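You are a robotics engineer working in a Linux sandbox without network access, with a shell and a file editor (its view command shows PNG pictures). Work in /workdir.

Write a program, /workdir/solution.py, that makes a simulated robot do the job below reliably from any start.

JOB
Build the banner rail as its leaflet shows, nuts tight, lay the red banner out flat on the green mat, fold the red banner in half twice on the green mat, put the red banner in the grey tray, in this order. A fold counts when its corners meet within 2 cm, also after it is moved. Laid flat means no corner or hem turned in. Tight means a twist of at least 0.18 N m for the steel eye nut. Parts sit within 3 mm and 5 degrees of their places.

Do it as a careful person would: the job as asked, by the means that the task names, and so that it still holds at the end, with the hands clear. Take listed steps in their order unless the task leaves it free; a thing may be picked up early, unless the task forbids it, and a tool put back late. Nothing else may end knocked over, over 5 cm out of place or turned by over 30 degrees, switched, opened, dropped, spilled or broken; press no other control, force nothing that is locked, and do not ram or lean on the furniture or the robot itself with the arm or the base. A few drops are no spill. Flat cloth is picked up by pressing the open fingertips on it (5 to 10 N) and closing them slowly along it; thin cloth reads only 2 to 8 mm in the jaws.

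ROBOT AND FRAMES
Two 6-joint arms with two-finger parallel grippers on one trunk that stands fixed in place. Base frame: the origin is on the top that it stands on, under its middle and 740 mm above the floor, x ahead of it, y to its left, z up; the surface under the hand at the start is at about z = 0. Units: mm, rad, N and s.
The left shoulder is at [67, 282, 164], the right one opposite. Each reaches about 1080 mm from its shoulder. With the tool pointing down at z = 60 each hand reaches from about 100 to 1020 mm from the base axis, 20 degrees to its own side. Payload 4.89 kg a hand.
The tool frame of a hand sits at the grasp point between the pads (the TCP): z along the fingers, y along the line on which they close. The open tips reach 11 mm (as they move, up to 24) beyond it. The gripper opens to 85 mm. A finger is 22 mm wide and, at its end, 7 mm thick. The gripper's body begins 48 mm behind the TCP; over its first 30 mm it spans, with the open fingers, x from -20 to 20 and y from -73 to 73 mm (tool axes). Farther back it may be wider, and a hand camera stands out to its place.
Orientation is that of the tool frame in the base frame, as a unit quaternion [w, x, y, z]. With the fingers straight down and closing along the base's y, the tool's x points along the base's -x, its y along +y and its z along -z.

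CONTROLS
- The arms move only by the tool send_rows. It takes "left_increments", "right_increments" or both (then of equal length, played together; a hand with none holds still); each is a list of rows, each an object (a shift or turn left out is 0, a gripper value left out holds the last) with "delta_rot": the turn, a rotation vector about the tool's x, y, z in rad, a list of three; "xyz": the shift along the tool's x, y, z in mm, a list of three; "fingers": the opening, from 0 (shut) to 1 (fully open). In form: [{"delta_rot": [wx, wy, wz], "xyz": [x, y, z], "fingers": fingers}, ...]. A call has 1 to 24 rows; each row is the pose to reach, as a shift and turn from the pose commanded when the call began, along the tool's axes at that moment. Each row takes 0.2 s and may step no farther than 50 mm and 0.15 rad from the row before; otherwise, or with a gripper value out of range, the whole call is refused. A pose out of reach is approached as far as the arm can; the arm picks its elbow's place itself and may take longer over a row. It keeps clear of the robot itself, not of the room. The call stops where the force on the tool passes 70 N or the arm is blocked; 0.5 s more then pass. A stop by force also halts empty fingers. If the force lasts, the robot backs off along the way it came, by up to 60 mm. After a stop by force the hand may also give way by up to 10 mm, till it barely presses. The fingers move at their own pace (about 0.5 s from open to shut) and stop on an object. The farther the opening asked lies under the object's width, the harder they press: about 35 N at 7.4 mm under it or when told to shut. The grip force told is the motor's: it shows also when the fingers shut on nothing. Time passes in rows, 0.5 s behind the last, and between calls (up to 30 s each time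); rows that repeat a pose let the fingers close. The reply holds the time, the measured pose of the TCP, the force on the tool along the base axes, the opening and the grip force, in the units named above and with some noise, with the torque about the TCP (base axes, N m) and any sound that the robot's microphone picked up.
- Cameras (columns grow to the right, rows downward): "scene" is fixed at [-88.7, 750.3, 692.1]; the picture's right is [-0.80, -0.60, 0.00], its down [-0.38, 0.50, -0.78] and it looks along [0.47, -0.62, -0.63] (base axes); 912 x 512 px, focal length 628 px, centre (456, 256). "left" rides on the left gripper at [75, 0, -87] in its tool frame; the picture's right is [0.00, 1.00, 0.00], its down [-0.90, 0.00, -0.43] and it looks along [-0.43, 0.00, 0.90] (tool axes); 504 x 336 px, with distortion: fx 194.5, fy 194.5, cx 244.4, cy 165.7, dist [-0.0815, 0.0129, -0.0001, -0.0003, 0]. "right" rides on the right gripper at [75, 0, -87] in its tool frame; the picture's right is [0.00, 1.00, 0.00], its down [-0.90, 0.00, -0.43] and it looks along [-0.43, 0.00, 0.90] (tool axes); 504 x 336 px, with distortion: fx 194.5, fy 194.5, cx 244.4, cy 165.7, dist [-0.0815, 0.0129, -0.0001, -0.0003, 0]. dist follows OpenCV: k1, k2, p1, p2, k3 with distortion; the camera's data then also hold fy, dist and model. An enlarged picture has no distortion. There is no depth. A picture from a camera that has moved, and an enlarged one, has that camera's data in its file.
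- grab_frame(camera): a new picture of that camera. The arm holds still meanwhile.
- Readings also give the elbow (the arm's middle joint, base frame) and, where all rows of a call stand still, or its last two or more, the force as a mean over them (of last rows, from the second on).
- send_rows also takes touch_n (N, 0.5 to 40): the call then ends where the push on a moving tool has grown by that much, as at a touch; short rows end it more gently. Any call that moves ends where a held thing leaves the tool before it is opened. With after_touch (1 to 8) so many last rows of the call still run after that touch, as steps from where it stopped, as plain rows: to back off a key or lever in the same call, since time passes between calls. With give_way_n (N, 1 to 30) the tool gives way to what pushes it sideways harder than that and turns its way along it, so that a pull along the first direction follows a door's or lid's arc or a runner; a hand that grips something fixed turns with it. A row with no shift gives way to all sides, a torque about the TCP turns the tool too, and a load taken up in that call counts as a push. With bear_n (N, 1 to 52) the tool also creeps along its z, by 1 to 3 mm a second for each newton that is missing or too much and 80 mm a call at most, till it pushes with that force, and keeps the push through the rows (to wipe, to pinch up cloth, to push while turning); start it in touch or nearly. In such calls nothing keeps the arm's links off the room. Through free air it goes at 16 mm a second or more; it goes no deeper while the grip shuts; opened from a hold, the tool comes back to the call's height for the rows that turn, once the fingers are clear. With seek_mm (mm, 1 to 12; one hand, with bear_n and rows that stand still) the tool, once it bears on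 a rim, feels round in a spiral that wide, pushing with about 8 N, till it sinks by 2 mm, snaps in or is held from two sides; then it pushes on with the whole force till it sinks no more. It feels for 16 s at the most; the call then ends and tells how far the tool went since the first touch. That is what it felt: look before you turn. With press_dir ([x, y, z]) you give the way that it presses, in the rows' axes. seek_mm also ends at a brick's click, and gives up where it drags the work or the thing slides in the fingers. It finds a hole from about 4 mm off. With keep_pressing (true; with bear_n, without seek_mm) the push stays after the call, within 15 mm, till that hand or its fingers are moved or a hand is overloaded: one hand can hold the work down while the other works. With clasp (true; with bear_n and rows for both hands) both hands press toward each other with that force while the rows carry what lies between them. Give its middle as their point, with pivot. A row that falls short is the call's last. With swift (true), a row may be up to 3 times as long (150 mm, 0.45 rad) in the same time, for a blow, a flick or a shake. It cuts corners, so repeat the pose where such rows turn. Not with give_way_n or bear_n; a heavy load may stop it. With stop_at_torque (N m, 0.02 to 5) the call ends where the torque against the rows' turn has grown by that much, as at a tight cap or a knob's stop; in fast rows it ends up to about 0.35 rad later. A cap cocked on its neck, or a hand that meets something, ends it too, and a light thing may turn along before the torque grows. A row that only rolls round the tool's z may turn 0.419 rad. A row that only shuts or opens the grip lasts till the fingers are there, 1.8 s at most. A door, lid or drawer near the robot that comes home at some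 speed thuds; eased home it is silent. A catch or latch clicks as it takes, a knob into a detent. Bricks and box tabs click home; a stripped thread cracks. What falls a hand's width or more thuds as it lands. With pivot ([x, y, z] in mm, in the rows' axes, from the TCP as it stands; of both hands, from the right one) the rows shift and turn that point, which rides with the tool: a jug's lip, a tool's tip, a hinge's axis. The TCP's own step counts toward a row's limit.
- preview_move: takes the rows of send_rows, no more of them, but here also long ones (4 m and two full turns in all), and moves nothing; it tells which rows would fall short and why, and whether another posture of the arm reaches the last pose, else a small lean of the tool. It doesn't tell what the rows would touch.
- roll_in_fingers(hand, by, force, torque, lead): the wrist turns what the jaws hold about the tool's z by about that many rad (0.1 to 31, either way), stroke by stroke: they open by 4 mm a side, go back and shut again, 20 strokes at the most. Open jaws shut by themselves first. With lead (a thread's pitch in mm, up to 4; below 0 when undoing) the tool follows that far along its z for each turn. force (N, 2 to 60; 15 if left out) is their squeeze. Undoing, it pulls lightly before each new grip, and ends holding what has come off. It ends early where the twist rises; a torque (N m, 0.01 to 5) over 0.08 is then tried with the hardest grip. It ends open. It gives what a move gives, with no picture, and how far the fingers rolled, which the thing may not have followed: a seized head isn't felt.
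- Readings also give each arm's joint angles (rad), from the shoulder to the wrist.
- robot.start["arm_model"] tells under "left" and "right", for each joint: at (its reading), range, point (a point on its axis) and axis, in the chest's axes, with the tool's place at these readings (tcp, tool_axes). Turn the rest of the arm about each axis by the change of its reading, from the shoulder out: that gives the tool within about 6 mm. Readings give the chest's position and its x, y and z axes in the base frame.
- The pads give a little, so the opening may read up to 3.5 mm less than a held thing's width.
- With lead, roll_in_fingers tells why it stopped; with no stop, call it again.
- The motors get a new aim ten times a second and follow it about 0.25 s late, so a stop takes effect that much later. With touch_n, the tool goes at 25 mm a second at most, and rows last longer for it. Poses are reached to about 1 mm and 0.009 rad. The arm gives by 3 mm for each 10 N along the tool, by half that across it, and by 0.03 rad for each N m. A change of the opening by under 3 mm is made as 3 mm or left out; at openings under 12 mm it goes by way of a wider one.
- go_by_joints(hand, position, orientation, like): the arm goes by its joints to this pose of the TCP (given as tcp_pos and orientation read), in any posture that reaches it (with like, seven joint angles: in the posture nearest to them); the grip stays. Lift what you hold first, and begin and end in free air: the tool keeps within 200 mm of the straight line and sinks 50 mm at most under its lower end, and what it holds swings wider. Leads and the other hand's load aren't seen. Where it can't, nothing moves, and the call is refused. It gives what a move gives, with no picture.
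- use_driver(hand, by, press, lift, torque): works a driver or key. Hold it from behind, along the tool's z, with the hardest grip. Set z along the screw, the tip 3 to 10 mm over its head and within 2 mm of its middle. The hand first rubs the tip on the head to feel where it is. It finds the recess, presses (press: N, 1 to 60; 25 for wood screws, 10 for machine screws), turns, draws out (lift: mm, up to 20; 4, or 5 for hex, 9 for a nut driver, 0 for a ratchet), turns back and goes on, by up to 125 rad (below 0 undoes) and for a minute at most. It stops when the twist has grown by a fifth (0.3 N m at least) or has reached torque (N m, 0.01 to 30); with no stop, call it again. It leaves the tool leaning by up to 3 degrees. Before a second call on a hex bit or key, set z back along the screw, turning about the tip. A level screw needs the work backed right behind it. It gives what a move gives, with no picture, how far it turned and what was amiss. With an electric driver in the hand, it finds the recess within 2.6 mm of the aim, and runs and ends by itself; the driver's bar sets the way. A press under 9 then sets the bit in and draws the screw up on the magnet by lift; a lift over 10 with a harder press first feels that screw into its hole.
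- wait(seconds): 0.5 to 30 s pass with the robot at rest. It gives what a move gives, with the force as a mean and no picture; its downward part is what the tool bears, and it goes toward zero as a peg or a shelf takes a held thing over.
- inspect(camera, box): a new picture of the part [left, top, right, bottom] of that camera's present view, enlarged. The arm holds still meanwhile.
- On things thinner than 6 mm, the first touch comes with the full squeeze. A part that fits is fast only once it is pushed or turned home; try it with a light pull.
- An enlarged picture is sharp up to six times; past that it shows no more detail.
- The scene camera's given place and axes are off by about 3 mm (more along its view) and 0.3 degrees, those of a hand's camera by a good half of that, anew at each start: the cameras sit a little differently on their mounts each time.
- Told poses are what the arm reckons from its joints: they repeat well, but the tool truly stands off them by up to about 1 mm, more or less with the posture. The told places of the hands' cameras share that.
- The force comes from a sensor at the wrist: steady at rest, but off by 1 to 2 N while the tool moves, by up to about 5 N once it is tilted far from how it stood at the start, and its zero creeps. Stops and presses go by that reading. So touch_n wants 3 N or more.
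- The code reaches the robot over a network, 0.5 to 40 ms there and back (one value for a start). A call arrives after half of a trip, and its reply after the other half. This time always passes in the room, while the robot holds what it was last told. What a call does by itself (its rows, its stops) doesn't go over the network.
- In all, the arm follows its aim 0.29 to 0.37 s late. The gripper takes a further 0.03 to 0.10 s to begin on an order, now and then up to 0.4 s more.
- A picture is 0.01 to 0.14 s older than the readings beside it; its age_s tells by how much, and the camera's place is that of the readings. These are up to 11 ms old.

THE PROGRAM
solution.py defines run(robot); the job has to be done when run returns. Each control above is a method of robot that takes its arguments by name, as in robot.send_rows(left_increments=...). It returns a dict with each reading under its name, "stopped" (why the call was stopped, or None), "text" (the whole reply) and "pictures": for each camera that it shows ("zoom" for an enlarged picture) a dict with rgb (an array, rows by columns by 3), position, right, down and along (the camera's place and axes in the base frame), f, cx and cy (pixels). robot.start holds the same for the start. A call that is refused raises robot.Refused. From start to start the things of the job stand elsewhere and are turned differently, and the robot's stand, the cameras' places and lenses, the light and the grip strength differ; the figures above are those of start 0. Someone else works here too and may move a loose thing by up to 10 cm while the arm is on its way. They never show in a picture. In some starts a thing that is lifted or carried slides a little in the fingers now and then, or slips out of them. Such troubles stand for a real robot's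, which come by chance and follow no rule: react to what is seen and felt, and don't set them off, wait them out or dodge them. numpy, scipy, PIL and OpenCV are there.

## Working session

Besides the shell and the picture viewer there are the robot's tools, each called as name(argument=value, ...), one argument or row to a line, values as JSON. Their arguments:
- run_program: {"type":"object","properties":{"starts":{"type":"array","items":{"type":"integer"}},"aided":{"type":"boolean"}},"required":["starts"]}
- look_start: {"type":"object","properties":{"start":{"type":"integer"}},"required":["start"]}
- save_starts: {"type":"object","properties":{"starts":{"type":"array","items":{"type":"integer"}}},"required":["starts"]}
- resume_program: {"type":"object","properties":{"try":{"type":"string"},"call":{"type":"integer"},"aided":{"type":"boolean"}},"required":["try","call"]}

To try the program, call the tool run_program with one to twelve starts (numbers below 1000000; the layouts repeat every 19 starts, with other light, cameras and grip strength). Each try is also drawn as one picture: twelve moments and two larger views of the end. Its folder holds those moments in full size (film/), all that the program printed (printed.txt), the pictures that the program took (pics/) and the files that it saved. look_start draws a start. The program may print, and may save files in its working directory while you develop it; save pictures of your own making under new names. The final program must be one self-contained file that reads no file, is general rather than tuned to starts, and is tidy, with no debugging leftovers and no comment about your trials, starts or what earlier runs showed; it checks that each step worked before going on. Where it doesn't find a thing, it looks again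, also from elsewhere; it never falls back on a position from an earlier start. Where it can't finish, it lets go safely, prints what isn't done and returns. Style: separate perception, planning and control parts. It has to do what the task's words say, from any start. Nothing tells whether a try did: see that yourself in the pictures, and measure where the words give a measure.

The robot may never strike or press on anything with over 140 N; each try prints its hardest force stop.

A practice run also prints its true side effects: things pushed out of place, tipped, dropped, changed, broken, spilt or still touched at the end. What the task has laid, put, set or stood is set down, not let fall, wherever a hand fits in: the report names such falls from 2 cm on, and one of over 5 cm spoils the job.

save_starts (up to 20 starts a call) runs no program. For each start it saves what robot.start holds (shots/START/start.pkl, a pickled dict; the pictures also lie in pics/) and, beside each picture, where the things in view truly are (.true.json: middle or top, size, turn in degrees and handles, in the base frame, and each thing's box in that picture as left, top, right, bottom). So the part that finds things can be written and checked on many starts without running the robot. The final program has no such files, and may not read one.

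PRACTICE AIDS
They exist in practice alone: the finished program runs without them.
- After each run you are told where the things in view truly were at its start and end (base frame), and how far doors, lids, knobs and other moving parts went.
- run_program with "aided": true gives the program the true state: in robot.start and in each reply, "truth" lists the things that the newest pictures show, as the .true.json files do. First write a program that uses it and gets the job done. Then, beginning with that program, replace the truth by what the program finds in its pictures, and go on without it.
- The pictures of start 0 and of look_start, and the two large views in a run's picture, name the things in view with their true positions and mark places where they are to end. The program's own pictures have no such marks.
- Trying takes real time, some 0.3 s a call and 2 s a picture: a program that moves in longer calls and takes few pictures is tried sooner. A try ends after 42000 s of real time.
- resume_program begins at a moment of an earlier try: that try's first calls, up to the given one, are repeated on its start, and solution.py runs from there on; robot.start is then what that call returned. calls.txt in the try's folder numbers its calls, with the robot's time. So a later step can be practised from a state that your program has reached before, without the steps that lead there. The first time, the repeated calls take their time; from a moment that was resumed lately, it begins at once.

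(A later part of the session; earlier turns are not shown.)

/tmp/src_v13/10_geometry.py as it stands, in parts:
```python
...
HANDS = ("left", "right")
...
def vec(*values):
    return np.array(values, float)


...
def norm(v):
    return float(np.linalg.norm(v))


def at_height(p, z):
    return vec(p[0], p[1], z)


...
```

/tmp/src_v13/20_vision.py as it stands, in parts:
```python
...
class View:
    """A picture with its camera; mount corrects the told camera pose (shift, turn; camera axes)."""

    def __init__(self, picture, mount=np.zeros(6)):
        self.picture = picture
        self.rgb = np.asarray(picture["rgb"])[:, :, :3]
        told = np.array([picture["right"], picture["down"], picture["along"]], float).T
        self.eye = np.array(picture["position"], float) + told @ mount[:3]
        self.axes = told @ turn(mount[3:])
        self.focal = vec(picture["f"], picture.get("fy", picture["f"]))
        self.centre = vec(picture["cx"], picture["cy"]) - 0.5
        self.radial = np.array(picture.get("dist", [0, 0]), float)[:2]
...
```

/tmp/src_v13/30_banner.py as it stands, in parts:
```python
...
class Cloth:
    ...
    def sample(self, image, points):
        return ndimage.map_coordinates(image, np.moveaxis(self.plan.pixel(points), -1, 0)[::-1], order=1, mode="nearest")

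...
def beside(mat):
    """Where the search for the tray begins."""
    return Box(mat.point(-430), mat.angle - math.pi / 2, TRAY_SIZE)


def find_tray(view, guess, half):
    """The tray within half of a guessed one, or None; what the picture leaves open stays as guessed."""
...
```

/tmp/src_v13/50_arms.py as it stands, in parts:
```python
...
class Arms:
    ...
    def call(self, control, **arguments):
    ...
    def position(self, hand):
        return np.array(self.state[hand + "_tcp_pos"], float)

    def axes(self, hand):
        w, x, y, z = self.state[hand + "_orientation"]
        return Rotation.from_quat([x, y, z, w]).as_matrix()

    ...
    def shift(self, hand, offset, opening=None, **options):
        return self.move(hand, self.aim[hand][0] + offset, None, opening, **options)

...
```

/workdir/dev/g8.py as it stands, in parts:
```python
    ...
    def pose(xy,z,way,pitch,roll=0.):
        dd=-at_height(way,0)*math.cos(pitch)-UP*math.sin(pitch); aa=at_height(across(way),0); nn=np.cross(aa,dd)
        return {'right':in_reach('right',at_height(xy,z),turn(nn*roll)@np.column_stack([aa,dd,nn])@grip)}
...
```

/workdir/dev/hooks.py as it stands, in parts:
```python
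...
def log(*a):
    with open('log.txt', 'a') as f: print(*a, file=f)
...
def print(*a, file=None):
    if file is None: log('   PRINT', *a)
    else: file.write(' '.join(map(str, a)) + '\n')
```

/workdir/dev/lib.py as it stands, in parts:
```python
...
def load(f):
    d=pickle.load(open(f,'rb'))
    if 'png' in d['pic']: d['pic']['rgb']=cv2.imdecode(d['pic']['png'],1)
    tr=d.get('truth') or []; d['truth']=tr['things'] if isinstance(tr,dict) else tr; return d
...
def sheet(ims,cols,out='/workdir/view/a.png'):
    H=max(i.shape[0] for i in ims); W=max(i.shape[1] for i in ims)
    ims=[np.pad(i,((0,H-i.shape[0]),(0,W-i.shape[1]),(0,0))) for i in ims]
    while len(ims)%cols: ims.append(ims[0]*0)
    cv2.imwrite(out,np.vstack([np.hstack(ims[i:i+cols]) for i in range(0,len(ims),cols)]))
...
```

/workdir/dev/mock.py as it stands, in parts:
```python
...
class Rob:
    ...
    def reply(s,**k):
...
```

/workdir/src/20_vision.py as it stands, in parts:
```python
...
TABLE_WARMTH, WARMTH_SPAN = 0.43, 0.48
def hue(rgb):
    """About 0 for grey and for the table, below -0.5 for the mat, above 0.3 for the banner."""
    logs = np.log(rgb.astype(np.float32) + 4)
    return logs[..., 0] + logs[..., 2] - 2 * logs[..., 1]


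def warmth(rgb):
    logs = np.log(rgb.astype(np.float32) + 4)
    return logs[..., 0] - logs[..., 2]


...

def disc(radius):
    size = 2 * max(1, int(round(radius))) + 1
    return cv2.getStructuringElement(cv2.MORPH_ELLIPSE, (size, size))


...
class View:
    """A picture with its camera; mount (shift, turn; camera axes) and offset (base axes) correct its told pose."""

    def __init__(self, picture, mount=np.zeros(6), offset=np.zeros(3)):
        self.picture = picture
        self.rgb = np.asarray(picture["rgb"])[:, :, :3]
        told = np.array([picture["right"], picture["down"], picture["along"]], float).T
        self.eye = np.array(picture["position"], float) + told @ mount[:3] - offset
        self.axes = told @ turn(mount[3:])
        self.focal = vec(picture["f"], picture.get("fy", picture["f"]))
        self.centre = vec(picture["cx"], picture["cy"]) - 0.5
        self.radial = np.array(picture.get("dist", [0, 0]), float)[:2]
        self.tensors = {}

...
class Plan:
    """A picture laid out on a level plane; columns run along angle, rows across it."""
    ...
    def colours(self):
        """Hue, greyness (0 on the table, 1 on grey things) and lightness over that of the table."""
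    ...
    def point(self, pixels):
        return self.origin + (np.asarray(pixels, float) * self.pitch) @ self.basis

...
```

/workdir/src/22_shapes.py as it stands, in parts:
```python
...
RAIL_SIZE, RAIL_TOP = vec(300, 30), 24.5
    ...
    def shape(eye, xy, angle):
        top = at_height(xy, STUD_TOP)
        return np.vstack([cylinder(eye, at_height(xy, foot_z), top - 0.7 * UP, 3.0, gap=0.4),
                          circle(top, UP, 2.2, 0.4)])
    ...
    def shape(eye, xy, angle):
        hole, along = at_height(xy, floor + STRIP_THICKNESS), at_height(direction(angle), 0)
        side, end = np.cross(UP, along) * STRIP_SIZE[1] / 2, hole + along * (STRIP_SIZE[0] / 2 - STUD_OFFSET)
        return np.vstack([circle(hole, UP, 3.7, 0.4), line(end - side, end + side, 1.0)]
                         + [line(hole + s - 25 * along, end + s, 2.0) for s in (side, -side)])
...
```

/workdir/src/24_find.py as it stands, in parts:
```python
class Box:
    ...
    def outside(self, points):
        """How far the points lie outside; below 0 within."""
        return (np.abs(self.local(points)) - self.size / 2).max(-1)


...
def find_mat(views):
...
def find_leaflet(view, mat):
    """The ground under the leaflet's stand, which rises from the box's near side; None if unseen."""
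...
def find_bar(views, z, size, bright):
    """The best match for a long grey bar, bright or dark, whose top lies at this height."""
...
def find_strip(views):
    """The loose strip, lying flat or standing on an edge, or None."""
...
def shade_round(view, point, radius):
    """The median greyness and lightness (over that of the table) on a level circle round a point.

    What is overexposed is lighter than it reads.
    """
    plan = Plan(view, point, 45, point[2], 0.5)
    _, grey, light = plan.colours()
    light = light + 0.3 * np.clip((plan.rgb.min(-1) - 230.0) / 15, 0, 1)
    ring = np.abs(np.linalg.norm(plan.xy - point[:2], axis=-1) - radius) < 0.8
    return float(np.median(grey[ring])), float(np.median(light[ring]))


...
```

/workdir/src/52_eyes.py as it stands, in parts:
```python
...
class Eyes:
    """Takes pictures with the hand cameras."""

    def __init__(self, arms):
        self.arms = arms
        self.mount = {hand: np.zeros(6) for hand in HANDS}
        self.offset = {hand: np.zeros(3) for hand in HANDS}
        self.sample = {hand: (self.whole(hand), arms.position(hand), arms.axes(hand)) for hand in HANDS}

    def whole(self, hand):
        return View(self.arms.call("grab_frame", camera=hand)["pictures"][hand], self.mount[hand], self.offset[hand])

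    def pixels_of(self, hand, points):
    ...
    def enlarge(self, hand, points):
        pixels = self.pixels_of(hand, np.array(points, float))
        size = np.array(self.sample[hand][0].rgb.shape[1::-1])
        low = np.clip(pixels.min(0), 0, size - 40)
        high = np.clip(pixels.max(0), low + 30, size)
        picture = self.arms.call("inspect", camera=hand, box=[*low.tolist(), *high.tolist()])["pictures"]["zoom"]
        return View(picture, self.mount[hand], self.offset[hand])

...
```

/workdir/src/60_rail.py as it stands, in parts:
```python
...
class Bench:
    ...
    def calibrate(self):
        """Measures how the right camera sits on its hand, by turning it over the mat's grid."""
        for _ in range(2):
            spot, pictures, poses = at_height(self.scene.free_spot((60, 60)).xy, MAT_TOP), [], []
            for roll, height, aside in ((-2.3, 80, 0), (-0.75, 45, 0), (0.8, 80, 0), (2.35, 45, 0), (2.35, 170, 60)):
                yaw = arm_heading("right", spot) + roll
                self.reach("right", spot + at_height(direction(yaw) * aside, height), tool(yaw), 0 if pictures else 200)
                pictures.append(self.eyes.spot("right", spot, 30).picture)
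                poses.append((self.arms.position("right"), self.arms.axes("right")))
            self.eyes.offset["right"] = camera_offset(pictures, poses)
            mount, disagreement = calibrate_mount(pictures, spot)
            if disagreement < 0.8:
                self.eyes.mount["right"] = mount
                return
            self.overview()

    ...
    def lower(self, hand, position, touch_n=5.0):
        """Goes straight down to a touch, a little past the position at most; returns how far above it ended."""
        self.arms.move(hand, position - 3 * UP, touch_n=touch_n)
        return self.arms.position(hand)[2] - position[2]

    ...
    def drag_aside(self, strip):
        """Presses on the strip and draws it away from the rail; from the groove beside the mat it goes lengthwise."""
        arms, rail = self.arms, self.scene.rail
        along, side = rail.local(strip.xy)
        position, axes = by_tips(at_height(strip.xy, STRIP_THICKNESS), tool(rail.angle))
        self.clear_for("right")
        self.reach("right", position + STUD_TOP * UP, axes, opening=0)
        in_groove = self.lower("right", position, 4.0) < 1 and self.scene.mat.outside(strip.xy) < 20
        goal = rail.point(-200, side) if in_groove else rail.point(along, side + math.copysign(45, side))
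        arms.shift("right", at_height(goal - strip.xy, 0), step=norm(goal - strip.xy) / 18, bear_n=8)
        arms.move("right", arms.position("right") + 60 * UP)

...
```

View /workdir/view/a.png

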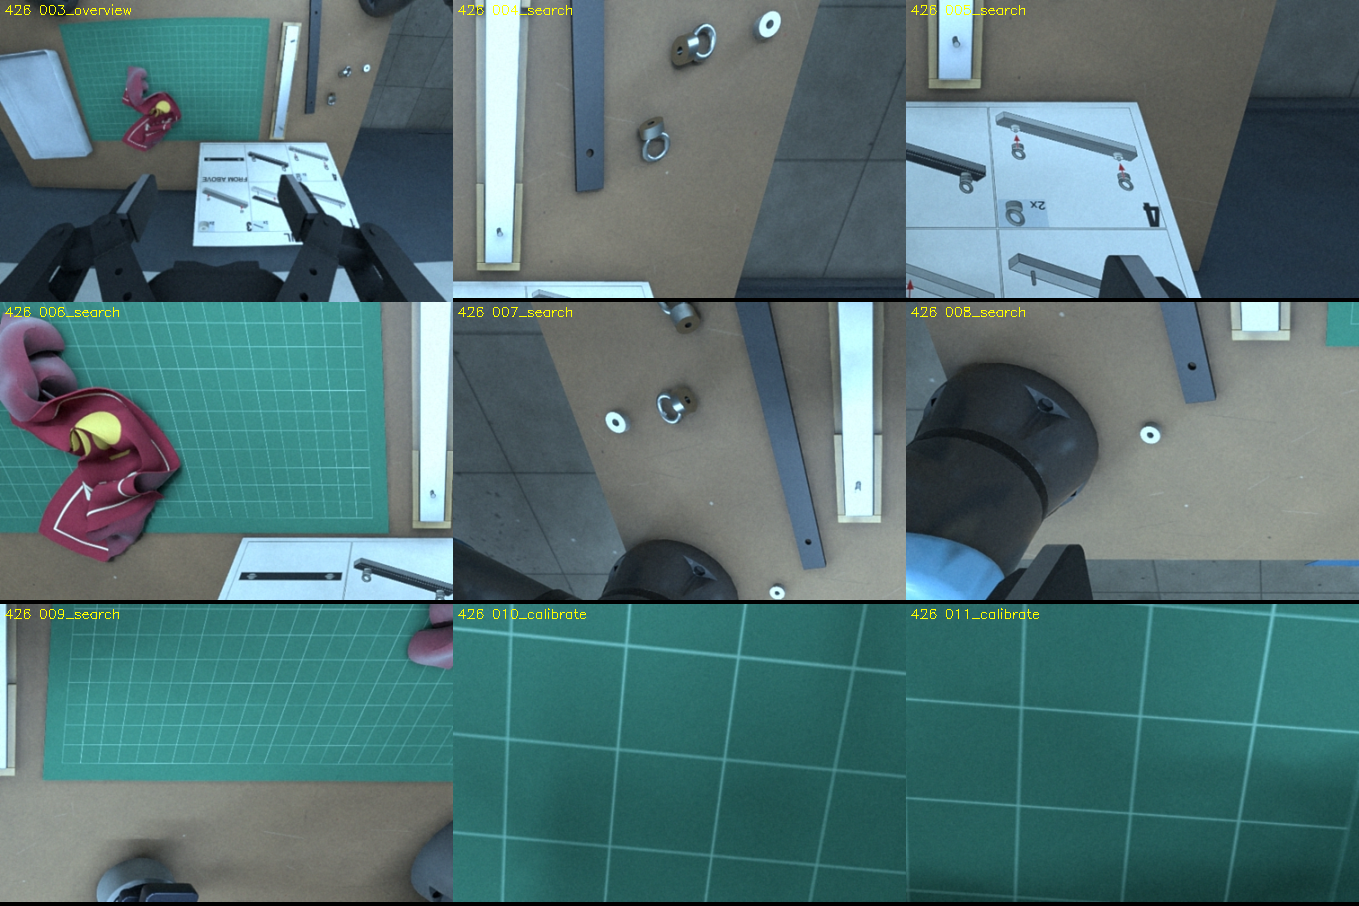

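```bash
cd /workdir; grep -n "colours()\|hue(\|warmth(\|lightness(\|TABLE_WARMTH" src/*.py; cat > dev/cast.py <<'E'
import sys; sys.path.insert(0,'dev')
from lib import *
def tablecol(view,mat):
    pl=Plan(view,mat.xy,vec(260,420),0.0,3.0)
    o=mat.outside(pl.xy); ring=pl.seen&(o>8)&(o<50)
    if ring.sum()<100: return None
    rgb=cv2.GaussianBlur(pl.rgb,(0,0),0.7)
    w,h=warmth(rgb)[ring],hue(rgb)[ring]
    m=pl.seen&(o<-10)&(hue(rgb)<-0.4)
    return np.median(w),np.median(h),np.median(warmth(rgb)[m]),np.median(hue(rgb)[m])
seen={}
for R in sorted(glob.glob('runs/*_start*'),reverse=True):
    s=int(R.split('start')[-1])
    if s in seen: continue
    fs=sorted(glob.glob(R+'/*_overview.pkl'))
    if not fs: continue
    try: d=load(fs[0])
    except Exception: continue
    v=View(d['pic']); mat=find_mat([v])
    if mat is None: print(s,'no mat'); continue
    seen[s]=tablecol(v,mat)
A=np.array(list(seen.values())); K=list(seen)
print(len(A)); print('mean',A.mean(0),'sd',A.std(0),'min',A.min(0),'max',A.max(0))
for i in list(np.argsort(A[:,0])[:8])+list(np.argsort(A[:,0])[-6:]): print(K[i],A[i])
for i in list(np.argsort(A[:,1])[:4])+list(np.argsort(A[:,1])[-4:]): print('hue',K[i],A[i])
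E
python dev/cast.py
```

```text
src/20_vision.py:7:TABLE_WARMTH, WARMTH_SPAN = 0.43, 0.48
src/20_vision.py:10:def hue(rgb):
src/20_vision.py:16:def warmth(rgb):
src/20_vision.py:21:def lightness(rgb):
src/20_vision.py:111:        hues, warm, light = hue(rgb), warmth(rgb), lightness(rgb)
src/20_vision.py:112:        table = self.seen & (np.abs(hues) < 0.2) & (np.abs(warm - TABLE_WARMTH) < 0.2)
src/20_vision.py:114:            return hues, (TABLE_WARMTH - warm) / WARMTH_SPAN, light - np.median(light)
src/24_find.py:29:    green = np.any([plan.seen & (plan.colours()[0] < -0.4) for plan in plans], 0)
src/24_find.py:41:    hues, grey, light = plan.colours()
src/24_find.py:61:        hues, grey, light = plan.colours()
src/24_find.py:90:    hues, grey, _ = plan.colours()
src/24_find.py:120:    _, grey, light = plan.colours()
src/24_find.py:138:    hues, grey, _ = plan.colours()
src/30_banner.py:44:        green = plan.seen & (plan.colours()[0] < -0.4)
src/30_banner.py:139:    red = plan.seen & (plan.colours()[0] > 0.3)
src/30_banner.py:140:    warm, near = warmth(cv2.GaussianBlur(plan.rgb, (0, 0), 0.7)), morph(red, cv2.MORPH_DILATE, 30 / pitch)
src/30_banner.py:229:    hues, grey, light = plan.colours()
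src/52_eyes.py:95:        taken = plan.xy[morph(plan.colours()[0] > 0.2, cv2.MORPH_OPEN, 1)]
102
mean [ 0.43 -0.02 -0.39 -0.77] sd [0.09 0.03 0.09 0.03] min [ 0.   -0.09 -0.8  -0.84] max [ 0.63  0.05 -0.2  -0.7 ]
426 [ 0.   -0.09 -0.8  -0.84]
413 [ 0.23 -0.06 -0.61 -0.83]
422 [ 0.23 -0.01 -0.6  -0.77]
387 [ 0.3  -0.   -0.52 -0.76]
421 [ 0.31 -0.06 -0.52 -0.82]
315 [ 0.31 -0.01 -0.52 -0.76]
312 [ 0.32  0.02 -0.47 -0.73]
102 [ 0.33 -0.02 -0.48 -0.77]
394 [ 0.57 -0.03 -0.25 -0.77]
304 [ 0.58 -0.02 -0.25 -0.76]
318 [ 0.58 -0.01 -0.23 -0.75]
381 [ 0.58 -0.02 -0.25 -0.78]
100 [ 0.61 -0.06 -0.21 -0.81]
410 [ 0.63 -0.03 -0.2  -0.79]
hue 426 [ 0.   -0.09 -0.8  -0.84]
hue 12 [ 0.41 -0.07 -0.42 -0.82]
hue 413 [ 0.23 -0.06 -0.61 -0.83]
hue 100 [ 0.61 -0.06 -0.21 -0.81]
hue 385 [ 0.46  0.03 -0.36 -0.72]
hue 423 [ 0.43  0.04 -0.39 -0.71]
hue 110 [ 0.42  0.05 -0.41 -0.71]
hue 420 [ 0.36  0.05 -0.45 -0.7 ]
```

```bash
cd /workdir; cat > dev/cast2.py <<'E'
import sys; sys.path.insert(0,'dev')
from lib import *
for R in sys.argv[1:]:
    out={'left':[],'right':[]}
    for f in sorted(glob.glob(R+'/*.pkl')):
        d=load(f); rgb=cv2.GaussianBlur(d['pic']['rgb'],(0,0),1.0); g=(hue(rgb)<-0.55)&(rgb.max(-1)>50)
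        if g.sum()>3000: out[d['hand']].append('%s:%.2f'%(os.path.basename(f)[:7],np.median(warmth(rgb)[g])))
    print(R); 
    for h in out: print('  ',h,*out[h][:26])
E
python dev/cast2.py runs/101_start426 runs/100_start413 runs/101_start424 $(ls -d runs/*start410 | tail -1); sed -n 30,60p src/30_banner.py; sed -n 130,150p src/30_banner.py; sed -n 222,249p src/30_banner.py; grep -n "eyes\.\(whole\|spot\|area\|enlarge\)" src/70_cloth.py
```

```text
runs/101_start426
   left
   right 002___i:-0.80 003_ove:-0.80 006_sea:-0.80 009_sea:-0.80 010_cal:-0.82 011_cal:-0.82 012_cal:-0.81 013_cal:-0.82 014_cal:-0.82 016_loo:-0.81 019_sea:-0.80 022_sea:-0.80 027_sea:-0.80 030_sea:-0.80 035_sea:-0.80 038_sea:-0.80 043_sea:-0.80 046_sea:-0.81 051_sea:-0.79 054_sea:-0.80 059_sea:-0.80 062_sea:-0.80 067_sea:-0.80 070_sea:-0.80 075_sea:-0.80 078_sea:-0.80
runs/100_start413
   left 001___i:-0.49
   right 002___i:-0.61 003_ove:-0.61 006_sea:-0.60 011_sea:-0.60 014_sea:-0.60 017_cal:-0.61 018_cal:-0.61 019_cal:-0.61 020_cal:-0.61 021_cal:-0.60 027_loo:-0.62 028_loo:-0.60 032_loo:-0.60 036_loo:-0.61 037_loo:-0.61 039_che:-0.61 040_sig:-0.61 042_loo:-0.61 043_che:-0.60 045_che:-0.61 046_loo:-0.61 049_sea:-0.61 051_sea:-0.61 052_sea:-0.60 053_sea:-0.60 054_che:-0.60
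runs/101_start424
   left
   right 002___i:-0.43 003_ove:-0.44 004_sea:-0.45 005_sea:-0.44 006_sea:-0.44 010_sea:-0.44 012_sea:-0.45 016_cal:-0.46 017_cal:-0.46 018_cal:-0.46 019_cal:-0.47 020_cal:-0.46 022_loo:-0.45 023_loo:-0.44 024_loo:-0.45 025_loo:-0.46 026_che:-0.45 027_loo:-0.45 028_loo:-0.44 032_loo:-0.45 035_loo:-0.43 036_sea:-0.44 037_sea:-0.44 038_sea:-0.44 041_sea:-0.45 043_sea:-0.45
runs/098_start410
   left 001___i:-0.24
   right 002___i:-0.20 003_ove:-0.20 004_sea:-0.19 005_sea:-0.21 006_sea:-0.20 010_sea:-0.21 011_sea:-0.22 013_sea:-0.22 018_cal:-0.24 019_cal:-0.25 020_cal:-0.25 021_cal:-0.26 022_cal:-0.25 023_loo:-0.23 028_loo:-0.23 029_loo:-0.22 032_loo:-0.23 033_che:-0.23 041_che:-0.22 043_loo:-0.23 044_che:-0.22 046_loo:-0.23 047_che:-0.22 049_loo:-0.23 050_che:-0.22 052_loo:-0.22
    along = np.linalg.svd(points - middle, full_matrices=False)[2][0]
    along = along * np.sign(along @ (points[-1] - points[0]))
    return middle, along, float(np.abs((points - middle) @ across(along)).max())


def meet(a, u, b, v):
    return a + u * ((b - a) @ across(v)) / (u @ across(v))


class Cloth:
    """The banner seen from above: its mask in a plan and its outline, counterclockwise."""

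    def __init__(self, plan, mask):
        self.plan, self.mask, self.redness = plan, mask, redness(plan.rgb)
        green = plan.seen & (plan.colours()[0] < -0.4)
        self.front_redness = (np.median(self.redness[green]) if green.sum() > 100 else -0.4) + 1.41
        self.area, self.centre = mask.sum() * plan.pitch ** 2, plan.xy[mask].mean(0)
        self.cut_off = bool((morph(mask, cv2.MORPH_DILATE, 2) & ~np.pad(plan.seen[1:-1, 1:-1], 1)).any())
        self.depths = (ndimage.distance_transform_edt(mask) - ndimage.distance_transform_edt(~mask)) * plan.pitch
        ring = max(cv2.findContours(mask.astype(np.uint8), cv2.RETR_EXTERNAL, cv2.CHAIN_APPROX_NONE)[0], key=len)
        ring = ndimage.gaussian_filter1d(plan.point(ring[::-1, 0]), 1.0, axis=0, mode="wrap")
        lengths = np.r_[0, np.cumsum(np.linalg.norm(np.diff(ring, axis=0), axis=1))]
        marks = np.arange(0, lengths[-1], OUTLINE_STEP)
        self.outline = np.stack([np.interp(marks, lengths, ring[:, k]) for k in (0, 1)], 1)

    def depth(self, points):
        """How far the points lie within the outline; below 0 outside."""
        return self.sample(self.depths, np.atleast_2d(points))

    def stretch(self, index, start, end):
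        """The outline from start to end millimetres on from a point of it."""
    shorter, longer = sorted(leg.length for leg in tip.legs)
    borders = sum(leg.bordered for leg in tip.legs)
    score = 1.0 + min(shorter, 60) / 40 - (longer < 54) - tip.gap / 25 - max(0.0, abs(tip.angle - math.pi / 2) - 0.12) / 0.2
    return max(score, -1.0) + ((-2.0, -1.0, 2.0)[borders] if tip.front or borders else 0.0)


def find_cloth(view, ground, centre, half, pitch=1.5, z=BANNER_TOP):
    """The banner within half of centre, or None. On the ground (mat or tray) its pale print is told from what is bare."""
    plan = Plan(view, centre, half, z, pitch)
    red = plan.seen & (plan.colours()[0] > 0.3)
    warm, near = warmth(cv2.GaussianBlur(plan.rgb, (0, 0), 0.7)), morph(red, cv2.MORPH_DILATE, 30 / pitch)
    within = plan.seen & (ground.outside(plan.xy) < -4)
    bare = warm[within & ~morph(red, cv2.MORPH_DILATE, 8 / pitch)]
    pale = within & near & (warm > (np.percentile(bare, 30) + PRINT_WARMTH) / 2) if bare.size else red
    mask = morph(red, cv2.MORPH_CLOSE, 4 / pitch) | pale
    mask = largest(ndimage.binary_fill_holes(morph(mask, cv2.MORPH_OPEN, 1)))
    return Cloth(plan, mask) if mask.sum() * pitch ** 2 > 600 else None


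class Sheet:
    """Four straight edges fitted to a cloth: corners far left, near left, near right and far right.
    """Where the search for the tray begins."""
    return Box(mat.point(-430), mat.angle - math.pi / 2, TRAY_SIZE)


def find_tray(view, guess, half):
    """The tray within half of a guessed one, or None; what the picture leaves open stays as guessed."""
    plan = Plan(view, guess.xy, half + 220, TRAY_RIM, 4.0)
    hues, grey, light = plan.colours()
    plain = np.abs(hues) < 0.25
    known = view.shows(view.project(np.dstack([plan.xy, np.full(hues.shape, TRAY_RIM)])), past_fingers=True)
    darkest = max(-0.15, np.percentile(np.where(plain & known, light, -1.0)[known], 90) - 0.75) if known.any() else 0.0
    tray = plain & (grey > np.where(light > 0.4, 0.35, 0.6)) & (light > darkest)
    ground = (hues < -0.4) | (plain & (grey < 0.35) & (light > -0.6))
    evidence = (known * (1.0 * tray - ground)).astype(np.float32)
    cut = np.ceil(np.ones(2) * half / plan.pitch).astype(int)
    best = (-math.inf,)
    for turned in np.arange(-0.7, 0.71, 0.035):
        box = Box(guess.xy, guess.angle + turned, TRAY_SIZE)
        edges = [at_height(box.point(*(TRAY_SIZE / 2 - inset) * (i, j)), z)
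                 for i in (-1, 1) for j in (-1, 1) for inset, z in ((0, TRAY_RIM), (6, 0.0))]
        pattern = cv2.fillConvexPoly(np.zeros(hues.shape, np.float32), cv2.convexHull(plan.cast(edges)), 1)
        scores = cv2.matchTemplate(evidence, pattern[cut[1]:-cut[1], cut[0]:-cut[0]], cv2.TM_CCORR)
        shifts = (np.stack(np.meshgrid(*map(np.arange, scores.shape[::-1])), -1) - cut) * plan.pitch
        scores = scores - 1.5 * np.linalg.norm(shifts, axis=-1) - 150 * abs(turned)
        best = max(best, (scores.max(), turned, *((peak(scores) - cut) * plan.pitch)))
    found = Box(guess.xy + best[2:], guess.angle + best[1], TRAY_SIZE)
    within = evidence[found.outside(plan.xy) < 0]
    return found if (within > 0).sum() > 0.2 * within.size and (within < 0).sum() < 0.06 * within.size else None
33:        cloth = find_cloth(self.eyes.area("right", mat.xy, SURVEY_HALF), mat, mat.xy, SURVEY_HALF)
39:            cloth = find_cloth(self.eyes.whole("right"), mat, mat.xy, vec(400, 700), 2.5)
42:                return find_cloth(self.eyes.area("right", cloth.centre, 290), mat, cloth.centre, 290) or cloth
50:            near = find_cloth(self.eyes.area(HANDS[index // 2], corner, 110), self.scene.mat, corner, 110)
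90:        near = find_cloth(self.eyes.area(touch.hand, touch.spot, 100), self.scene.mat, touch.spot, 100, 2.0)
317:        return find_cloth(self.eyes.area("left", middle, half), mat, middle, half)
437:        cloth = find_cloth(self.eyes.area("right", middle, vec(185, 160)), mat, middle, vec(185, 160))
466:        cloth = find_cloth(self.eyes.area("right", former, 85), self.scene.mat, former, 85)
483:            scene.tray = find_tray(self.eyes.whole("right"), guess, vec(240, 200))
504:        scene.tray = find_tray(self.eyes.whole("right"), scene.tray, 120) or scene.tray
537:        view = self.eyes.area("right", tray.xy, 200)
```

```bash
cd /workdir; sed -n 1,22p src/30_banner.py; cat > dev/cast3.py <<'E'
import sys; sys.path.insert(0,'dev')
from lib import *
def matw(rgb):
    rgb=cv2.GaussianBlur(rgb,(0,0),1.0); g=(hue(rgb)<-0.55)&(rgb.max(-1)>50)
    return np.median(warmth(rgb)[g])+0.39 if g.sum()>3000 else None
def tabw(rgb,q):
    rgb=cv2.GaussianBlur(rgb,(0,0),1.0)[:int(rgb.shape[0]*0.57)]; g=(np.abs(hue(rgb))<0.2)&(rgb.max(-1)>50)
    return np.percentile(warmth(rgb)[g],q)-0.43
seen=set(); E={'left':[],'right':[]}; nomat={'left':0,'right':0}
for R in sorted(glob.glob('runs/*_start*'),reverse=True):
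    s=int(R.split('start')[-1]); fs=sorted(glob.glob(R+'/*.pkl'))
    if s in seen or len(fs)<5 or '__init__' not in fs[0]: continue
    seen.add(s)
    for f0 in fs[:2]:
        d=load(f0); h=d['hand']; ref=matw(d['pic']['rgb']); nomat[h]+=ref is None
        for f in fs[2:] if h=='right' else [f for f in fs[2:] if 'flat' in f or 'refine' in f or 'corner' in f or 'listcomp' in f or 'survey' in f][:6]:
            if ref is not None: break
            e=load(f)
            if e['hand']==h: ref=matw(e['pic']['rgb'])
        if ref is not None: E[h].append([s,ref]+[tabw(d['pic']['rgb'],q)-ref for q in (80,90,95)])
print(len(seen),nomat)
for h in E:
    A=np.array(E[h]); print(h,len(A),'mean',A.mean(0)[1:],'sd',A.std(0)[1:],'min',A.min(0)[1:],'max',A.max(0)[1:])
E
python dev/cast3.py
```

```text
# ======================================================================================
# Perception: the banner
# ======================================================================================

BANNER_SIZE, BANNER_TOP = vec(434, 275), 4.5
OUTLINE_STEP = 2.0
EAR_GAP, RAISED_GAP, LARGEST_JUT = 8.5, 10.0, 14.5
BORDER_INSET, PRINT_WARMTH = 17.0, 0.6
# Stretches of the outline (from, to, allowed miss) in which a straight edge is sought beside a tip.
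EDGE_FITS = ((8, 80, 2.6), (26, 90, 2.2), (8, 80, 4.0), (8, 54, 2.2), (6, 34, 2.0))
BLUNT_FITS = ((26, 90, 2.6), (44, 108, 2.6))

# An edge that leaves a tip: its direction, its normal into the cloth, how far it runs straight,
# and whether the border printed on the banner's front runs beside it.
Leg = namedtuple("Leg", "along normal length bordered")
# A place where the outline juts out. If it has two straight legs, xy is where they meet and gap how far
# the cloth stays from there. The first leg lies clockwise of the second; front tells which face is up.
Tip = namedtuple("Tip", "xy angle inward legs gap front")


def redness(rgb):
232 {'left': 57, 'right': 0}
left 187 mean [ 0.01 -0.07 -0.    0.02] sd [0.07 0.09 0.02 0.02] min [-0.19 -0.35 -0.12 -0.08] max [0.22 0.01 0.05 0.07]
right 232 mean [0.02 0.04 0.05 0.06] sd [0.08 0.01 0.01 0.01] min [-0.41 -0.02 -0.01 -0.  ] max [0.2  0.08 0.09 0.1 ]
```

```bash
cd /workdir; grep -h -A2 "lower<drag_aside" runs/0*/log.txt | grep -v "^--" | cut -c1-150 | head -48; grep -n "cut short" -B6 runs/101_start2025/log.txt runs/101_start420/log.txt runs/101_start421/log.txt | grep -v truth | cut -c1-250 | sed 's/runs.101_//'
```

```text
69 77.1 lower<drag_aside touch_n=4 r(321.3,143.1,32.4) F(0.2,-0.1,1.3) T0.01 j0.92 w0.0 STOP the force on the tool changed by as much as w
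   = lower -0.60
70 79.6 drag_aside<fit_strip bear_n=8 r(321.7,99.3,26.8) F(-0.5,5.7,8.5) T0.01 j0.86 w0.0 
91 104.0 lower<drag_aside touch_n=4 r(321.8,143.2,32.7) F(0.6,0.0,1.0) T0.01 j0.92 w0.0 STOP the force on the tool changed by as much as w
   = lower -0.30
92 106.4 drag_aside<fit_strip bear_n=8 r(322.3,99.5,26.7) F(0.2,5.7,8.0) T-0.01 j0.87 w0.0 
113 130.5 lower<drag_aside touch_n=4 r(321.7,142.3,32.5) F(0.3,0.3,0.9) T0.02 j0.92 w0.0 STOP the force on the tool changed by as much as w
   = lower -0.50
114 132.9 drag_aside<fit_strip bear_n=8 r(322.2,99.3,26.4) F(0.5,5.5,8.3) T-0.05 j0.87 w0.0 
135 157.2 lower<drag_aside touch_n=4 r(322.1,142.9,32.5) F(0.0,-0.1,1.5) T-0.01 j0.92 w0.0 STOP the force on the tool changed by as much as w
   = lower -0.50
136 159.7 drag_aside<fit_strip bear_n=8 r(322.1,99.2,26.6) F(-0.8,5.2,8.5) T-0.03 j0.87 w0.0 
157 183.8 lower<drag_aside touch_n=4 r(321.9,142.4,32.5) F(0.5,0.1,1.1) T0.01 j0.92 w0.0 STOP the force on the tool changed by as much as w
   = lower -0.50
158 186.2 drag_aside<fit_strip bear_n=8 r(322.7,99.3,26.4) F(0.0,5.0,7.9) T-0.01 j0.87 w0.0 
179 210.1 lower<drag_aside touch_n=4 r(322.4,142.3,32.4) F(0.0,0.3,1.0) T0.01 j0.92 w0.0 STOP the force on the tool changed by as much as w
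   = lower -0.60
180 212.5 drag_aside<fit_strip bear_n=8 r(322.9,98.9,26.5) F(-0.2,5.1,8.1) T-0.03 j0.87 w0.0 
201 236.3 lower<drag_aside touch_n=4 r(322.3,142.9,32.4) F(-0.2,-0.2,1.3) T0.00 j0.92 w0.0 STOP the force on the tool changed by as much as w
   = lower -0.60
202 238.7 drag_aside<fit_strip bear_n=8 r(322.7,99.4,26.5) F(-0.3,5.3,8.0) T0.02 j0.87 w0.0 
223 260.8 lower<drag_aside touch_n=4 r(322.1,142.5,32.5) F(-0.5,-0.1,1.2) T0.01 j0.92 w0.0 STOP the force on the tool changed by as much as w
   = lower -0.50
224 263.3 drag_aside<fit_strip bear_n=8 r(322.9,99.2,26.6) F(-0.3,5.1,8.1) T-0.01 j0.87 w0.0 
245 287.1 lower<drag_aside touch_n=4 r(322.8,142.8,32.5) F(-0.2,0.1,1.1) T0.01 j0.92 w0.0 STOP the force on the tool changed by as much as w
   = lower -0.50
246 289.6 drag_aside<fit_strip bear_n=8 r(323.5,99.9,26.6) F(-1.3,6.2,10.2) T-0.05 j0.87 w0.0 
67 69.3 lower<drag_aside touch_n=4 r(391.2,243.0,83.5) F(0.9,0.2,0.4) T0.00 j0.93 w0.0 STOP the force on the tool changed by as much as w
   = lower 50.50
68 71.8 drag_aside<fit_strip bear_n=8 r(391.3,287.1,57.9) F(0.8,0.2,0.4) T0.01 j0.96 w0.0 
90 95.2 lower<drag_aside touch_n=4 r(395.7,254.3,71.3) F(0.5,0.2,1.1) T0.02 j0.93 w0.0 STOP the force on the tool changed by as much as w
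   = lower 38.30
91 97.6 drag_aside<fit_strip bear_n=8 r(395.2,299.1,54.5) F(0.8,0.3,-0.3) T0.01 j0.96 w0.0 
112 121.7 lower<drag_aside touch_n=4 r(397.7,282.9,32.7) F(0.2,0.1,1.5) T0.01 j0.95 w0.0 STOP the force on the tool changed by as much as w
   = lower -0.30
113 124.2 drag_aside<fit_strip bear_n=8 r(398.1,327.6,32.7) F(-0.3,-2.5,8.7) T0.04 j0.98 w0.0 
69 70.6 lower<drag_aside touch_n=4 r(385.5,279.1,50.9) F(0.4,0.5,1.9) T0.02 j0.96 w0.0 STOP the force on the tool changed by as much as w
   = lower 17.90
70 73.0 drag_aside<fit_strip bear_n=8 r(385.7,323.9,46.7) F(-0.1,-1.7,6.5) T-0.01 j0.99 w0.0 
69 76.8 lower<drag_aside touch_n=4 r(322.1,146.0,32.4) F(0.4,0.3,1.4) T0.01 j0.92 w0.0 STOP the force on the tool changed by as much as w
   = lower -0.60
70 81.0 drag_aside<fit_strip bear_n=8 r(123.3,146.2,32.5) F(2.5,-0.1,7.0) T0.00 j1.22 w0.0 
71 70.6 lower<drag_aside touch_n=4 r(322.8,186.7,57.0) F(-1.0,-0.4,1.3) T0.01 j0.96 w0.0 STOP the force on the tool changed by as much as w
   = lower 24.00
72 74.8 drag_aside<fit_strip bear_n=8 r(322.8,232.2,51.3) F(-1.1,-2.3,6.9) T0.02 j1.00 w0.0 
95 98.6 lower<drag_aside touch_n=4 r(316.3,229.9,51.9) F(-0.9,-0.1,1.2) T0.02 j1.00 w0.0 STOP the force on the tool changed by as much as w
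   = lower 18.90
96 102.8 drag_aside<fit_strip bear_n=8 r(316.5,274.1,47.9) F(-1.1,-3.8,7.0) T0.02 j1.03 w0.0 
start2025/log.txt-111-77 79.8 grip<take  r(219.6,419.5,25.8) F(0.4,0.0,0.9) T-0.02 j-1.91 w17.3 
start2025/log.txt-112-78   pic 035_sight_held
start2025/log.txt-113-   = SIGHT flat spacer (-0.3,-0.2)
start2025/log.txt-115-79 81.0 grip<take  r(219.8,420.0,59.3) F(0.2,-0.3,0.1) T-0.01 j-1.91 w17.3 
start2025/log.txt-116-80 83.0 poise<thread_on  r(391.2,340.6,94.6) F(0.2,0.2,0.2) T0.00 j-0.70 w0.0 STOP the held thing left the tool; the commanded p
start2025/log.txt:117:   PRINT trying again: a move was cut short: stopped in row 7 (right hand): the held thing left the tool; the commanded pose is now the measured one
--
start420/log.txt-186-   = fit_part [lying nut (375.4,120.0) 5 s0.45]
start420/log.txt-187-132 154.8 grip<take  r(359.1,118.9,64.5) F(0.5,0.1,-0.3) T0.00 j0.76 w31.7 
start420/log.txt-188-133 156.9 grip<take touch_n=8 r(359.5,118.1,28.9) F(0.4,0.7,-0.3) T0.01 j0.76 w31.7 
start420/log.txt-189-134 158.0 grip<take  r(359.4,118.1,28.8) F(0.2,0.5,-0.3) T0.00 j0.76 w21.6 
start420/log.txt-190-135 159.1 grip<take  r(359.4,118.0,62.2) F(0.5,0.4,-0.7) T-0.02 j0.76 w22.1 
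start420/log.txt-191-136 159.9 stand_up<fetch  r(358.9,118.9,89.6) F(-0.1,0.2,-0.7) T-0.01 j0.76 w0.0 STOP the held thing left the tool; the commanded p
start420/log.txt:192:   PRINT trying again: a move was cut short: stopped in row 1 (right hand): the held thing left the tool; the commanded pose is now the measured one
--
start421/log.txt-132-   = fit_part [lying nut (249.0,384.3) 291 s0.34]
start421/log.txt-133-92 98.2 grip<take  r(243.2,399.6,60.7) F(0.4,-0.4,0.1) T-0.01 j-0.74 w30.4 
start421/log.txt-134-93 100.4 grip<take touch_n=8 r(243.2,399.8,25.1) F(0.0,-0.4,0.2) T0.02 j-0.74 w30.4 
start421/log.txt-135-94 101.5 grip<take  r(243.2,399.8,25.1) F(0.1,-0.6,0.4) T0.01 j-0.75 w21.7 
start421/log.txt-136-95 102.6 grip<take  r(243.1,399.6,58.5) F(0.8,-0.4,-0.9) T0.00 j-0.75 w21.7 
start421/log.txt-137-96 104.0 stand_up<fetch  r(302.3,349.3,140.7) F(0.4,-0.1,0.0) T0.00 j-0.38 w0.0 STOP the held thing left the tool; the commanded p
start421/log.txt:138:   PRINT trying again: a move was cut short: stopped in row 4 (right hand): the held thing left the tool; the commanded pose is now the measured one
```

```bash
cd /workdir; grep "truth" runs/101_start421/log.txt | tail -2 | cut -c1-250; python - <<'E'
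def sub(f,a,b):
    s=open(f).read(); assert s.count(a)==1,(f,a,s.count(a)); open(f,'w').write(s.replace(a,b))
sub('src/20_vision.py','''    """A picture with its camera; mount (shift, turn; camera axes) and offset (base axes) correct its told pose."""

    def __init__(self, picture, mount=np.zeros(6), offset=np.zeros(3)):''','''    """A picture with its camera; mount corrects the told camera pose (shift, turn; camera axes)."""

    def __init__(self, picture, mount=np.zeros(6)):''')
sub('src/20_vision.py',''' + told @ mount[:3] - offset''',''' + told @ mount[:3]''')
sub('src/20_vision.py','''def disc(radius):''','''def white_balance(rgb):
    """The channel gains that undo a camera's colour cast; the warmest plain surface in view is the table."""
    rgb = cv2.GaussianBlur(rgb, (0, 0), 1.0)
    plain = (np.abs(hue(rgb)) < 0.2) & (rgb.max(-1) > 50)
    cast = np.percentile(warmth(rgb)[plain], 96) - 0.04 - TABLE_WARMTH if plain.sum() > 2000 else 0.0
    return np.exp(vec(-cast, 0, cast) / 2)


def disc(radius):''')
sub('src/24_find.py','''(plan.rgb.min(-1) - 230.0) / 15''','''(plan.rgb[..., 1] - 230.0) / 15''')
sub('src/52_eyes.py','''        self.sample = {hand: (self.whole(hand), arms.position(hand), arms.axes(hand)) for hand in HANDS}

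    def whole(self, hand):
        return View(self.arms.call("grab_frame", camera=hand)["pictures"][hand], self.mount[hand], self.offset[hand])
''','''        self.gains = {hand: np.ones(3) for hand in HANDS}
        self.sample = {hand: (self.whole(hand), arms.position(hand), arms.axes(hand)) for hand in HANDS}
        self.gains = {hand: white_balance(self.sample[hand][0].rgb) for hand in HANDS}

    def corrected(self, hand, picture):
        rgb = np.clip(np.asarray(picture["rgb"])[:, :, :3] * self.gains[hand] + 0.5, 0, 255).astype(np.uint8)
        return View({**picture, "rgb": rgb, "position": picture["position"] - self.offset[hand]}, self.mount[hand])

    def whole(self, hand):
        return self.corrected(hand, self.arms.call("grab_frame", camera=hand)["pictures"][hand])
''')
sub('src/52_eyes.py','''        picture = self.arms.call("inspect", camera=hand, box=[*low.tolist(), *high.tolist()])["pictures"]["zoom"]
        return View(picture, self.mount[hand], self.offset[hand])''','''        reply = self.arms.call("inspect", camera=hand, box=[*low.tolist(), *high.tolist()])
        return self.corrected(hand, reply["pictures"]["zoom"])''')
sub('src/52_eyes.py','''    """Takes pictures with the hand cameras."""''','''    """Takes pictures with the hand cameras, and corrects their colours and told poses."""''')
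sub('src/20_vision.py','''        self.rgb = np.asarray(picture["rgb"])[:, :, :3]
''','''        self.rgb = picture["rgb"]
''')
sub('src/60_rail.py','''self.eyes.offset["right"] = camera_offset''','''self.eyes.offset["right"] += camera_offset''')
sub('src/60_rail.py','''        in_groove = self.lower("right", position, 4.0) < 1 and self.scene.mat.outside(strip.xy) < 20
        goal = rail.point(-200, side) if in_groove else rail.point(along, side + math.copysign(45, side))
        arms.shift("right", at_height(goal - strip.xy, 0), step=norm(goal - strip.xy) / 18, bear_n=8)
''','''        raised = self.lower("right", position, 4.0)
        in_groove = raised < 1 and self.scene.mat.outside(strip.xy) < 20
        goal = rail.point(-200, side) if in_groove else rail.point(along, side + math.copysign(45, side))
        if raised > -2:
            arms.shift("right", at_height(goal - strip.xy, 0), step=norm(goal - strip.xy) / 18, bear_n=8)
''')
E
cat > dev/cast3.py <<'E'
import sys; sys.path.insert(0,'dev')
from lib import *
def matw(rgb):
    rgb=cv2.GaussianBlur(rgb,(0,0),1.0); g=(hue(rgb)<-0.55)&(rgb.max(-1)>50)
    return np.median(warmth(rgb)[g])+0.39 if g.sum()>3000 else None
def wb(rgb,g): return np.clip(rgb*g+0.5,0,255).astype(np.uint8)
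seen=set(); E={'left':[],'right':[]}
for R in sorted(glob.glob('runs/*_start*'),reverse=True):
    s=int(R.split('start')[-1]); fs=sorted(glob.glob(R+'/*.pkl'))
    if s in seen or len(fs)<5 or '__init__' not in fs[0]: continue
    seen.add(s)
    for f0 in fs[:2]:
        d=load(f0); h=d['hand']; rgb=np.asarray(d['pic']['rgb']); ref=matw(rgb); g=white_balance(rgb)
        if ref is not None: E[h].append([s,ref,matw(wb(rgb,g))])
        elif abs(np.log(g[0]))>0.09: print(s,h,g)
for h in E:
    A=np.array(E[h]); print(h,len(A),'mean',A.mean(0)[1:],'sd',A.std(0)[1:],'min',A.min(0)[1:],'max',A.max(0)[1:])
R='runs/101_start426'; g=white_balance(load(R+'/002___init__.pkl')['pic']['rgb']); print(g)
V=[]
for f in sorted(glob.glob(R+'/00[4-9]*.pkl')):
    p=load(f)['pic']; p['rgb']=wb(p['rgb'],g); V.append(View(p))
s=find_strip(V); print(s.xy,s.angle,s.kind); b=find_bar(V,RAIL_TOP,RAIL_SIZE,True); print(b.xy,b.angle)
E
python dev/cast3.py
```

```text
   truth spacer(437.0,185.0,38.0)/-177.0/0 spacer(207.0,186.0,38.0)/-145.0/0 nut(325.0,69.0,23.0)/180.0/0 nut(207.0,186.0,63.0)/-180.0/0
   truth spacer(437.0,185.0,38.0)/-177.0/0 spacer(207.0,186.0,38.0)/-145.0/0 nut(438.0,185.0,82.0)/5.0/1 nut(207.0,186.0,63.0)/-180.0/0
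left 175 mean [0.01 0.02] sd [0.08 0.02] min [-0.19 -0.03] max [0.22 0.07]
right 232 mean [ 0.02 -0.02] sd [0.08 0.02] min [-0.41 -0.06] max [0.2  0.05]
[1.22 1.   0.82]
[251.   261.07] 0.1308996938995747 strip
[515.85  84.07] -1.5707963267948966
```

```bash
cd /workdir; cat > /tmp/t.py <<'E'
import sys; sys.path.insert(0,'dev')
from lib import *
def wb(rgb,g): return np.clip(rgb*g+0.5,0,255).astype(np.uint8)
R='runs/101_start426'; g=white_balance(load(R+'/002___init__.pkl')['pic']['rgb'])
V=[]; ims=[]
for f in sorted(glob.glob(R+'/00[4-9]*.pkl')):
    p=load(f)['pic']; raw=p['rgb']; p['rgb']=wb(p['rgb'],g); V.append(View(p))
    pl=Plan(V[-1],vec(330,150),300,RAIL_TOP,2.0); h,gr,l=pl.colours()
    m=(np.abs(pl.xy-vec(322,185))<vec(140,8)).all(-1)&pl.seen
    if m.any(): print(f[-14:],np.median(pl.rgb[m],0),np.median(Plan(View({**p,'rgb':raw}),vec(330,150),300,RAIL_TOP,2.0).rgb[m],0),np.median(h[m]),np.median(gr[m]),np.median(l[m]))
    ims.append((pl.rgb*pl.seen[...,None])[:,:,::-1].astype(np.uint8).copy())
sheet(ims,3)
E
python /tmp/t.py
```

```text
004_search.pkl [255. 254. 209.] [229. 254. 254.] -0.12255287 0.45147738 0.6822481
005_search.pkl [215. 228. 208.] [177. 228. 254.] -0.0725503 0.8311088 0.8071103
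006_search.pkl [255. 254. 209.] [230. 254. 254.] -0.11900711 0.43735307 0.71530914
007_search.pkl [255. 254. 209.] [222. 254. 254.] -0.12703991 0.39841136 0.6541376
008_search.pkl [255. 254. 209.] [213. 254. 254.] -0.11687565 0.39705536 0.5339217
```

View /workdir/view/a.png

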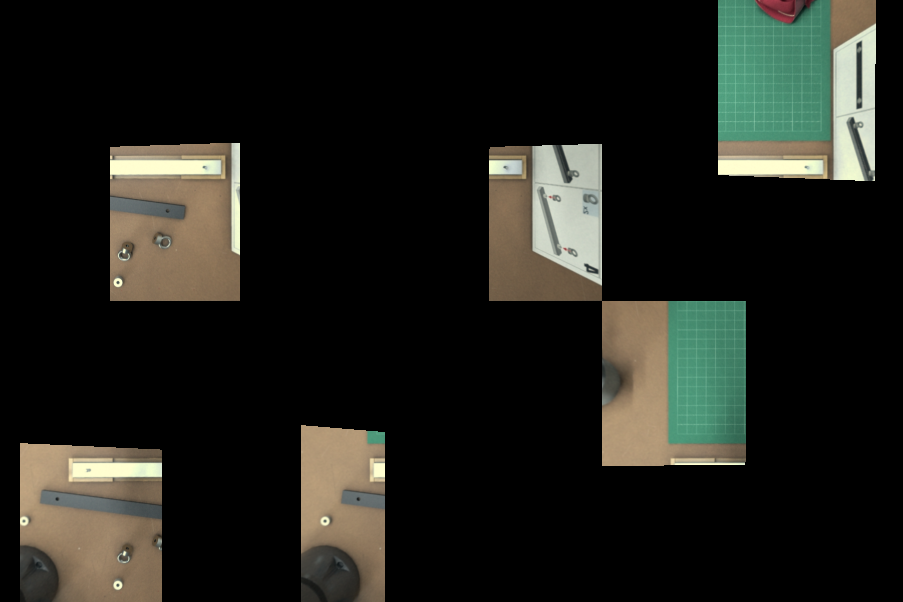

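```bash
cd /workdir; python - <<'E'
def sub(f,a,b):
    s=open(f).read(); assert s.count(a)==1,(f,a,s.count(a)); open(f,'w').write(s.replace(a,b))
sub('src/20_vision.py','''def disc(radius):''','''def balanced(rgb, gains):
    """The picture with these channel gains; what is overexposed stays white."""
    return np.clip(np.maximum(rgb * gains + 0.5, rgb[..., 1:2] * (rgb > 247)), 0, 255).astype(np.uint8)


def disc(radius):''')
sub('src/52_eyes.py','''        rgb = np.clip(np.asarray(picture["rgb"])[:, :, :3] * self.gains[hand] + 0.5, 0, 255).astype(np.uint8)
''','''        rgb = balanced(np.asarray(picture["rgb"])[:, :, :3], self.gains[hand])
''')
E
cat > dev/wbtest.py <<'E'
# rail / strip / tray finding with and without white balance on saved search pictures
import sys; sys.path.insert(0,'dev')
from lib import *
for s in sys.argv[1:]:
    R=[r for r in sorted(glob.glob('runs/*_start'+s)) if glob.glob(r+'/009_search.pkl') or glob.glob(r+'/008_search.pkl')][-1]
    fs=sorted(glob.glob(R+'/*.pkl')); g=white_balance(load(fs[1])['pic']['rgb'])
    ds=[load(f) for f in fs[3:14] if 'search' in f]; ds=[d for d in ds if d['pic']['f']<900]
    for gg in (np.ones(3),g):
        V=[View({**d['pic'],'rgb':balanced(d['pic']['rgb'],gg)}) for d in ds]
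        st=find_strip(V); b=find_bar(V,RAIL_TOP,RAIL_SIZE,True)
        o=load(fs[2]); v=View({**o['pic'],'rgb':balanced(o['pic']['rgb'],gg)}); m=find_mat([v]); t=find_tray(v,beside(m),vec(260,200)); l=find_leaflet(v,m)
        print(s,gg,len(V),st and (st.xy.round(),st.kind),b and b.xy.round(),'mat',m.xy.round(),'tray',t and t.xy.round(),'leaflet',l and l.xy.round())
E
python dev/wbtest.py 426 413 422 410 381 387
```

```text
426 [1. 1. 1.] 6 (array([322., 150.]), 'strip') [319. 186.] mat [ 322. -152.] tray [ 380. -558.] leaflet [597. 156.]
426 [1.22 1.   0.82] 6 (array([251., 261.]), 'strip') [323. 185.] mat [ 321. -153.] tray [ 379. -558.] leaflet [596. 155.]
413 [1. 1. 1.] 6 (array([323., 243.]), 'strip') [323. 185.] mat [ 322. -150.] tray [ 358. -591.] leaflet [596. 156.]
413 [1.1  1.   0.91] 6 (array([323., 243.]), 'strip') [322. 185.] mat [ 322. -150.] tray [ 358. -591.] leaflet [596. 156.]
422 [1. 1. 1.] 6 (array([284., 264.]), 'strip') [320. 184.] mat [ 321. -154.] tray [ 345. -605.] leaflet [602. 184.]
422 [1.1  1.   0.91] 6 (array([284., 264.]), 'strip') [321. 184.] mat [ 321. -154.] tray [ 345. -605.] leaflet [602. 184.]
410 [1. 1. 1.] 6 (array([343., 320.]), 'strip') [371. 236.] mat [371. -96.] tray [ 439. -534.] leaflet [644. 209.]
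410 [0.9  1.   1.11] 6 (array([343., 320.]), 'strip') [371. 236.] mat [370. -96.] tray [ 439. -534.] leaflet [643. 210.]
381 [1. 1. 1.] 6 (array([274., 327.]), 'strip') [371. 235.] mat [ 371. -101.] tray [ 384. -534.] leaflet [651. 221.]
381 [0.92 1.   1.09] 6 (array([274., 327.]), 'strip') [371. 235.] mat [ 371. -101.] tray [ 384. -534.] leaflet [651. 221.]
387 [1. 1. 1.] 6 (array([290., 326.]), 'strip') [371. 235.] mat [ 370. -101.] tray [ 387. -507.] leaflet [644. 208.]
387 [1.05 1.   0.95] 6 (array([290., 326.]), 'strip') [371. 235.] mat [ 370. -101.] tray [ 387. -507.] leaflet [644. 208.]
```

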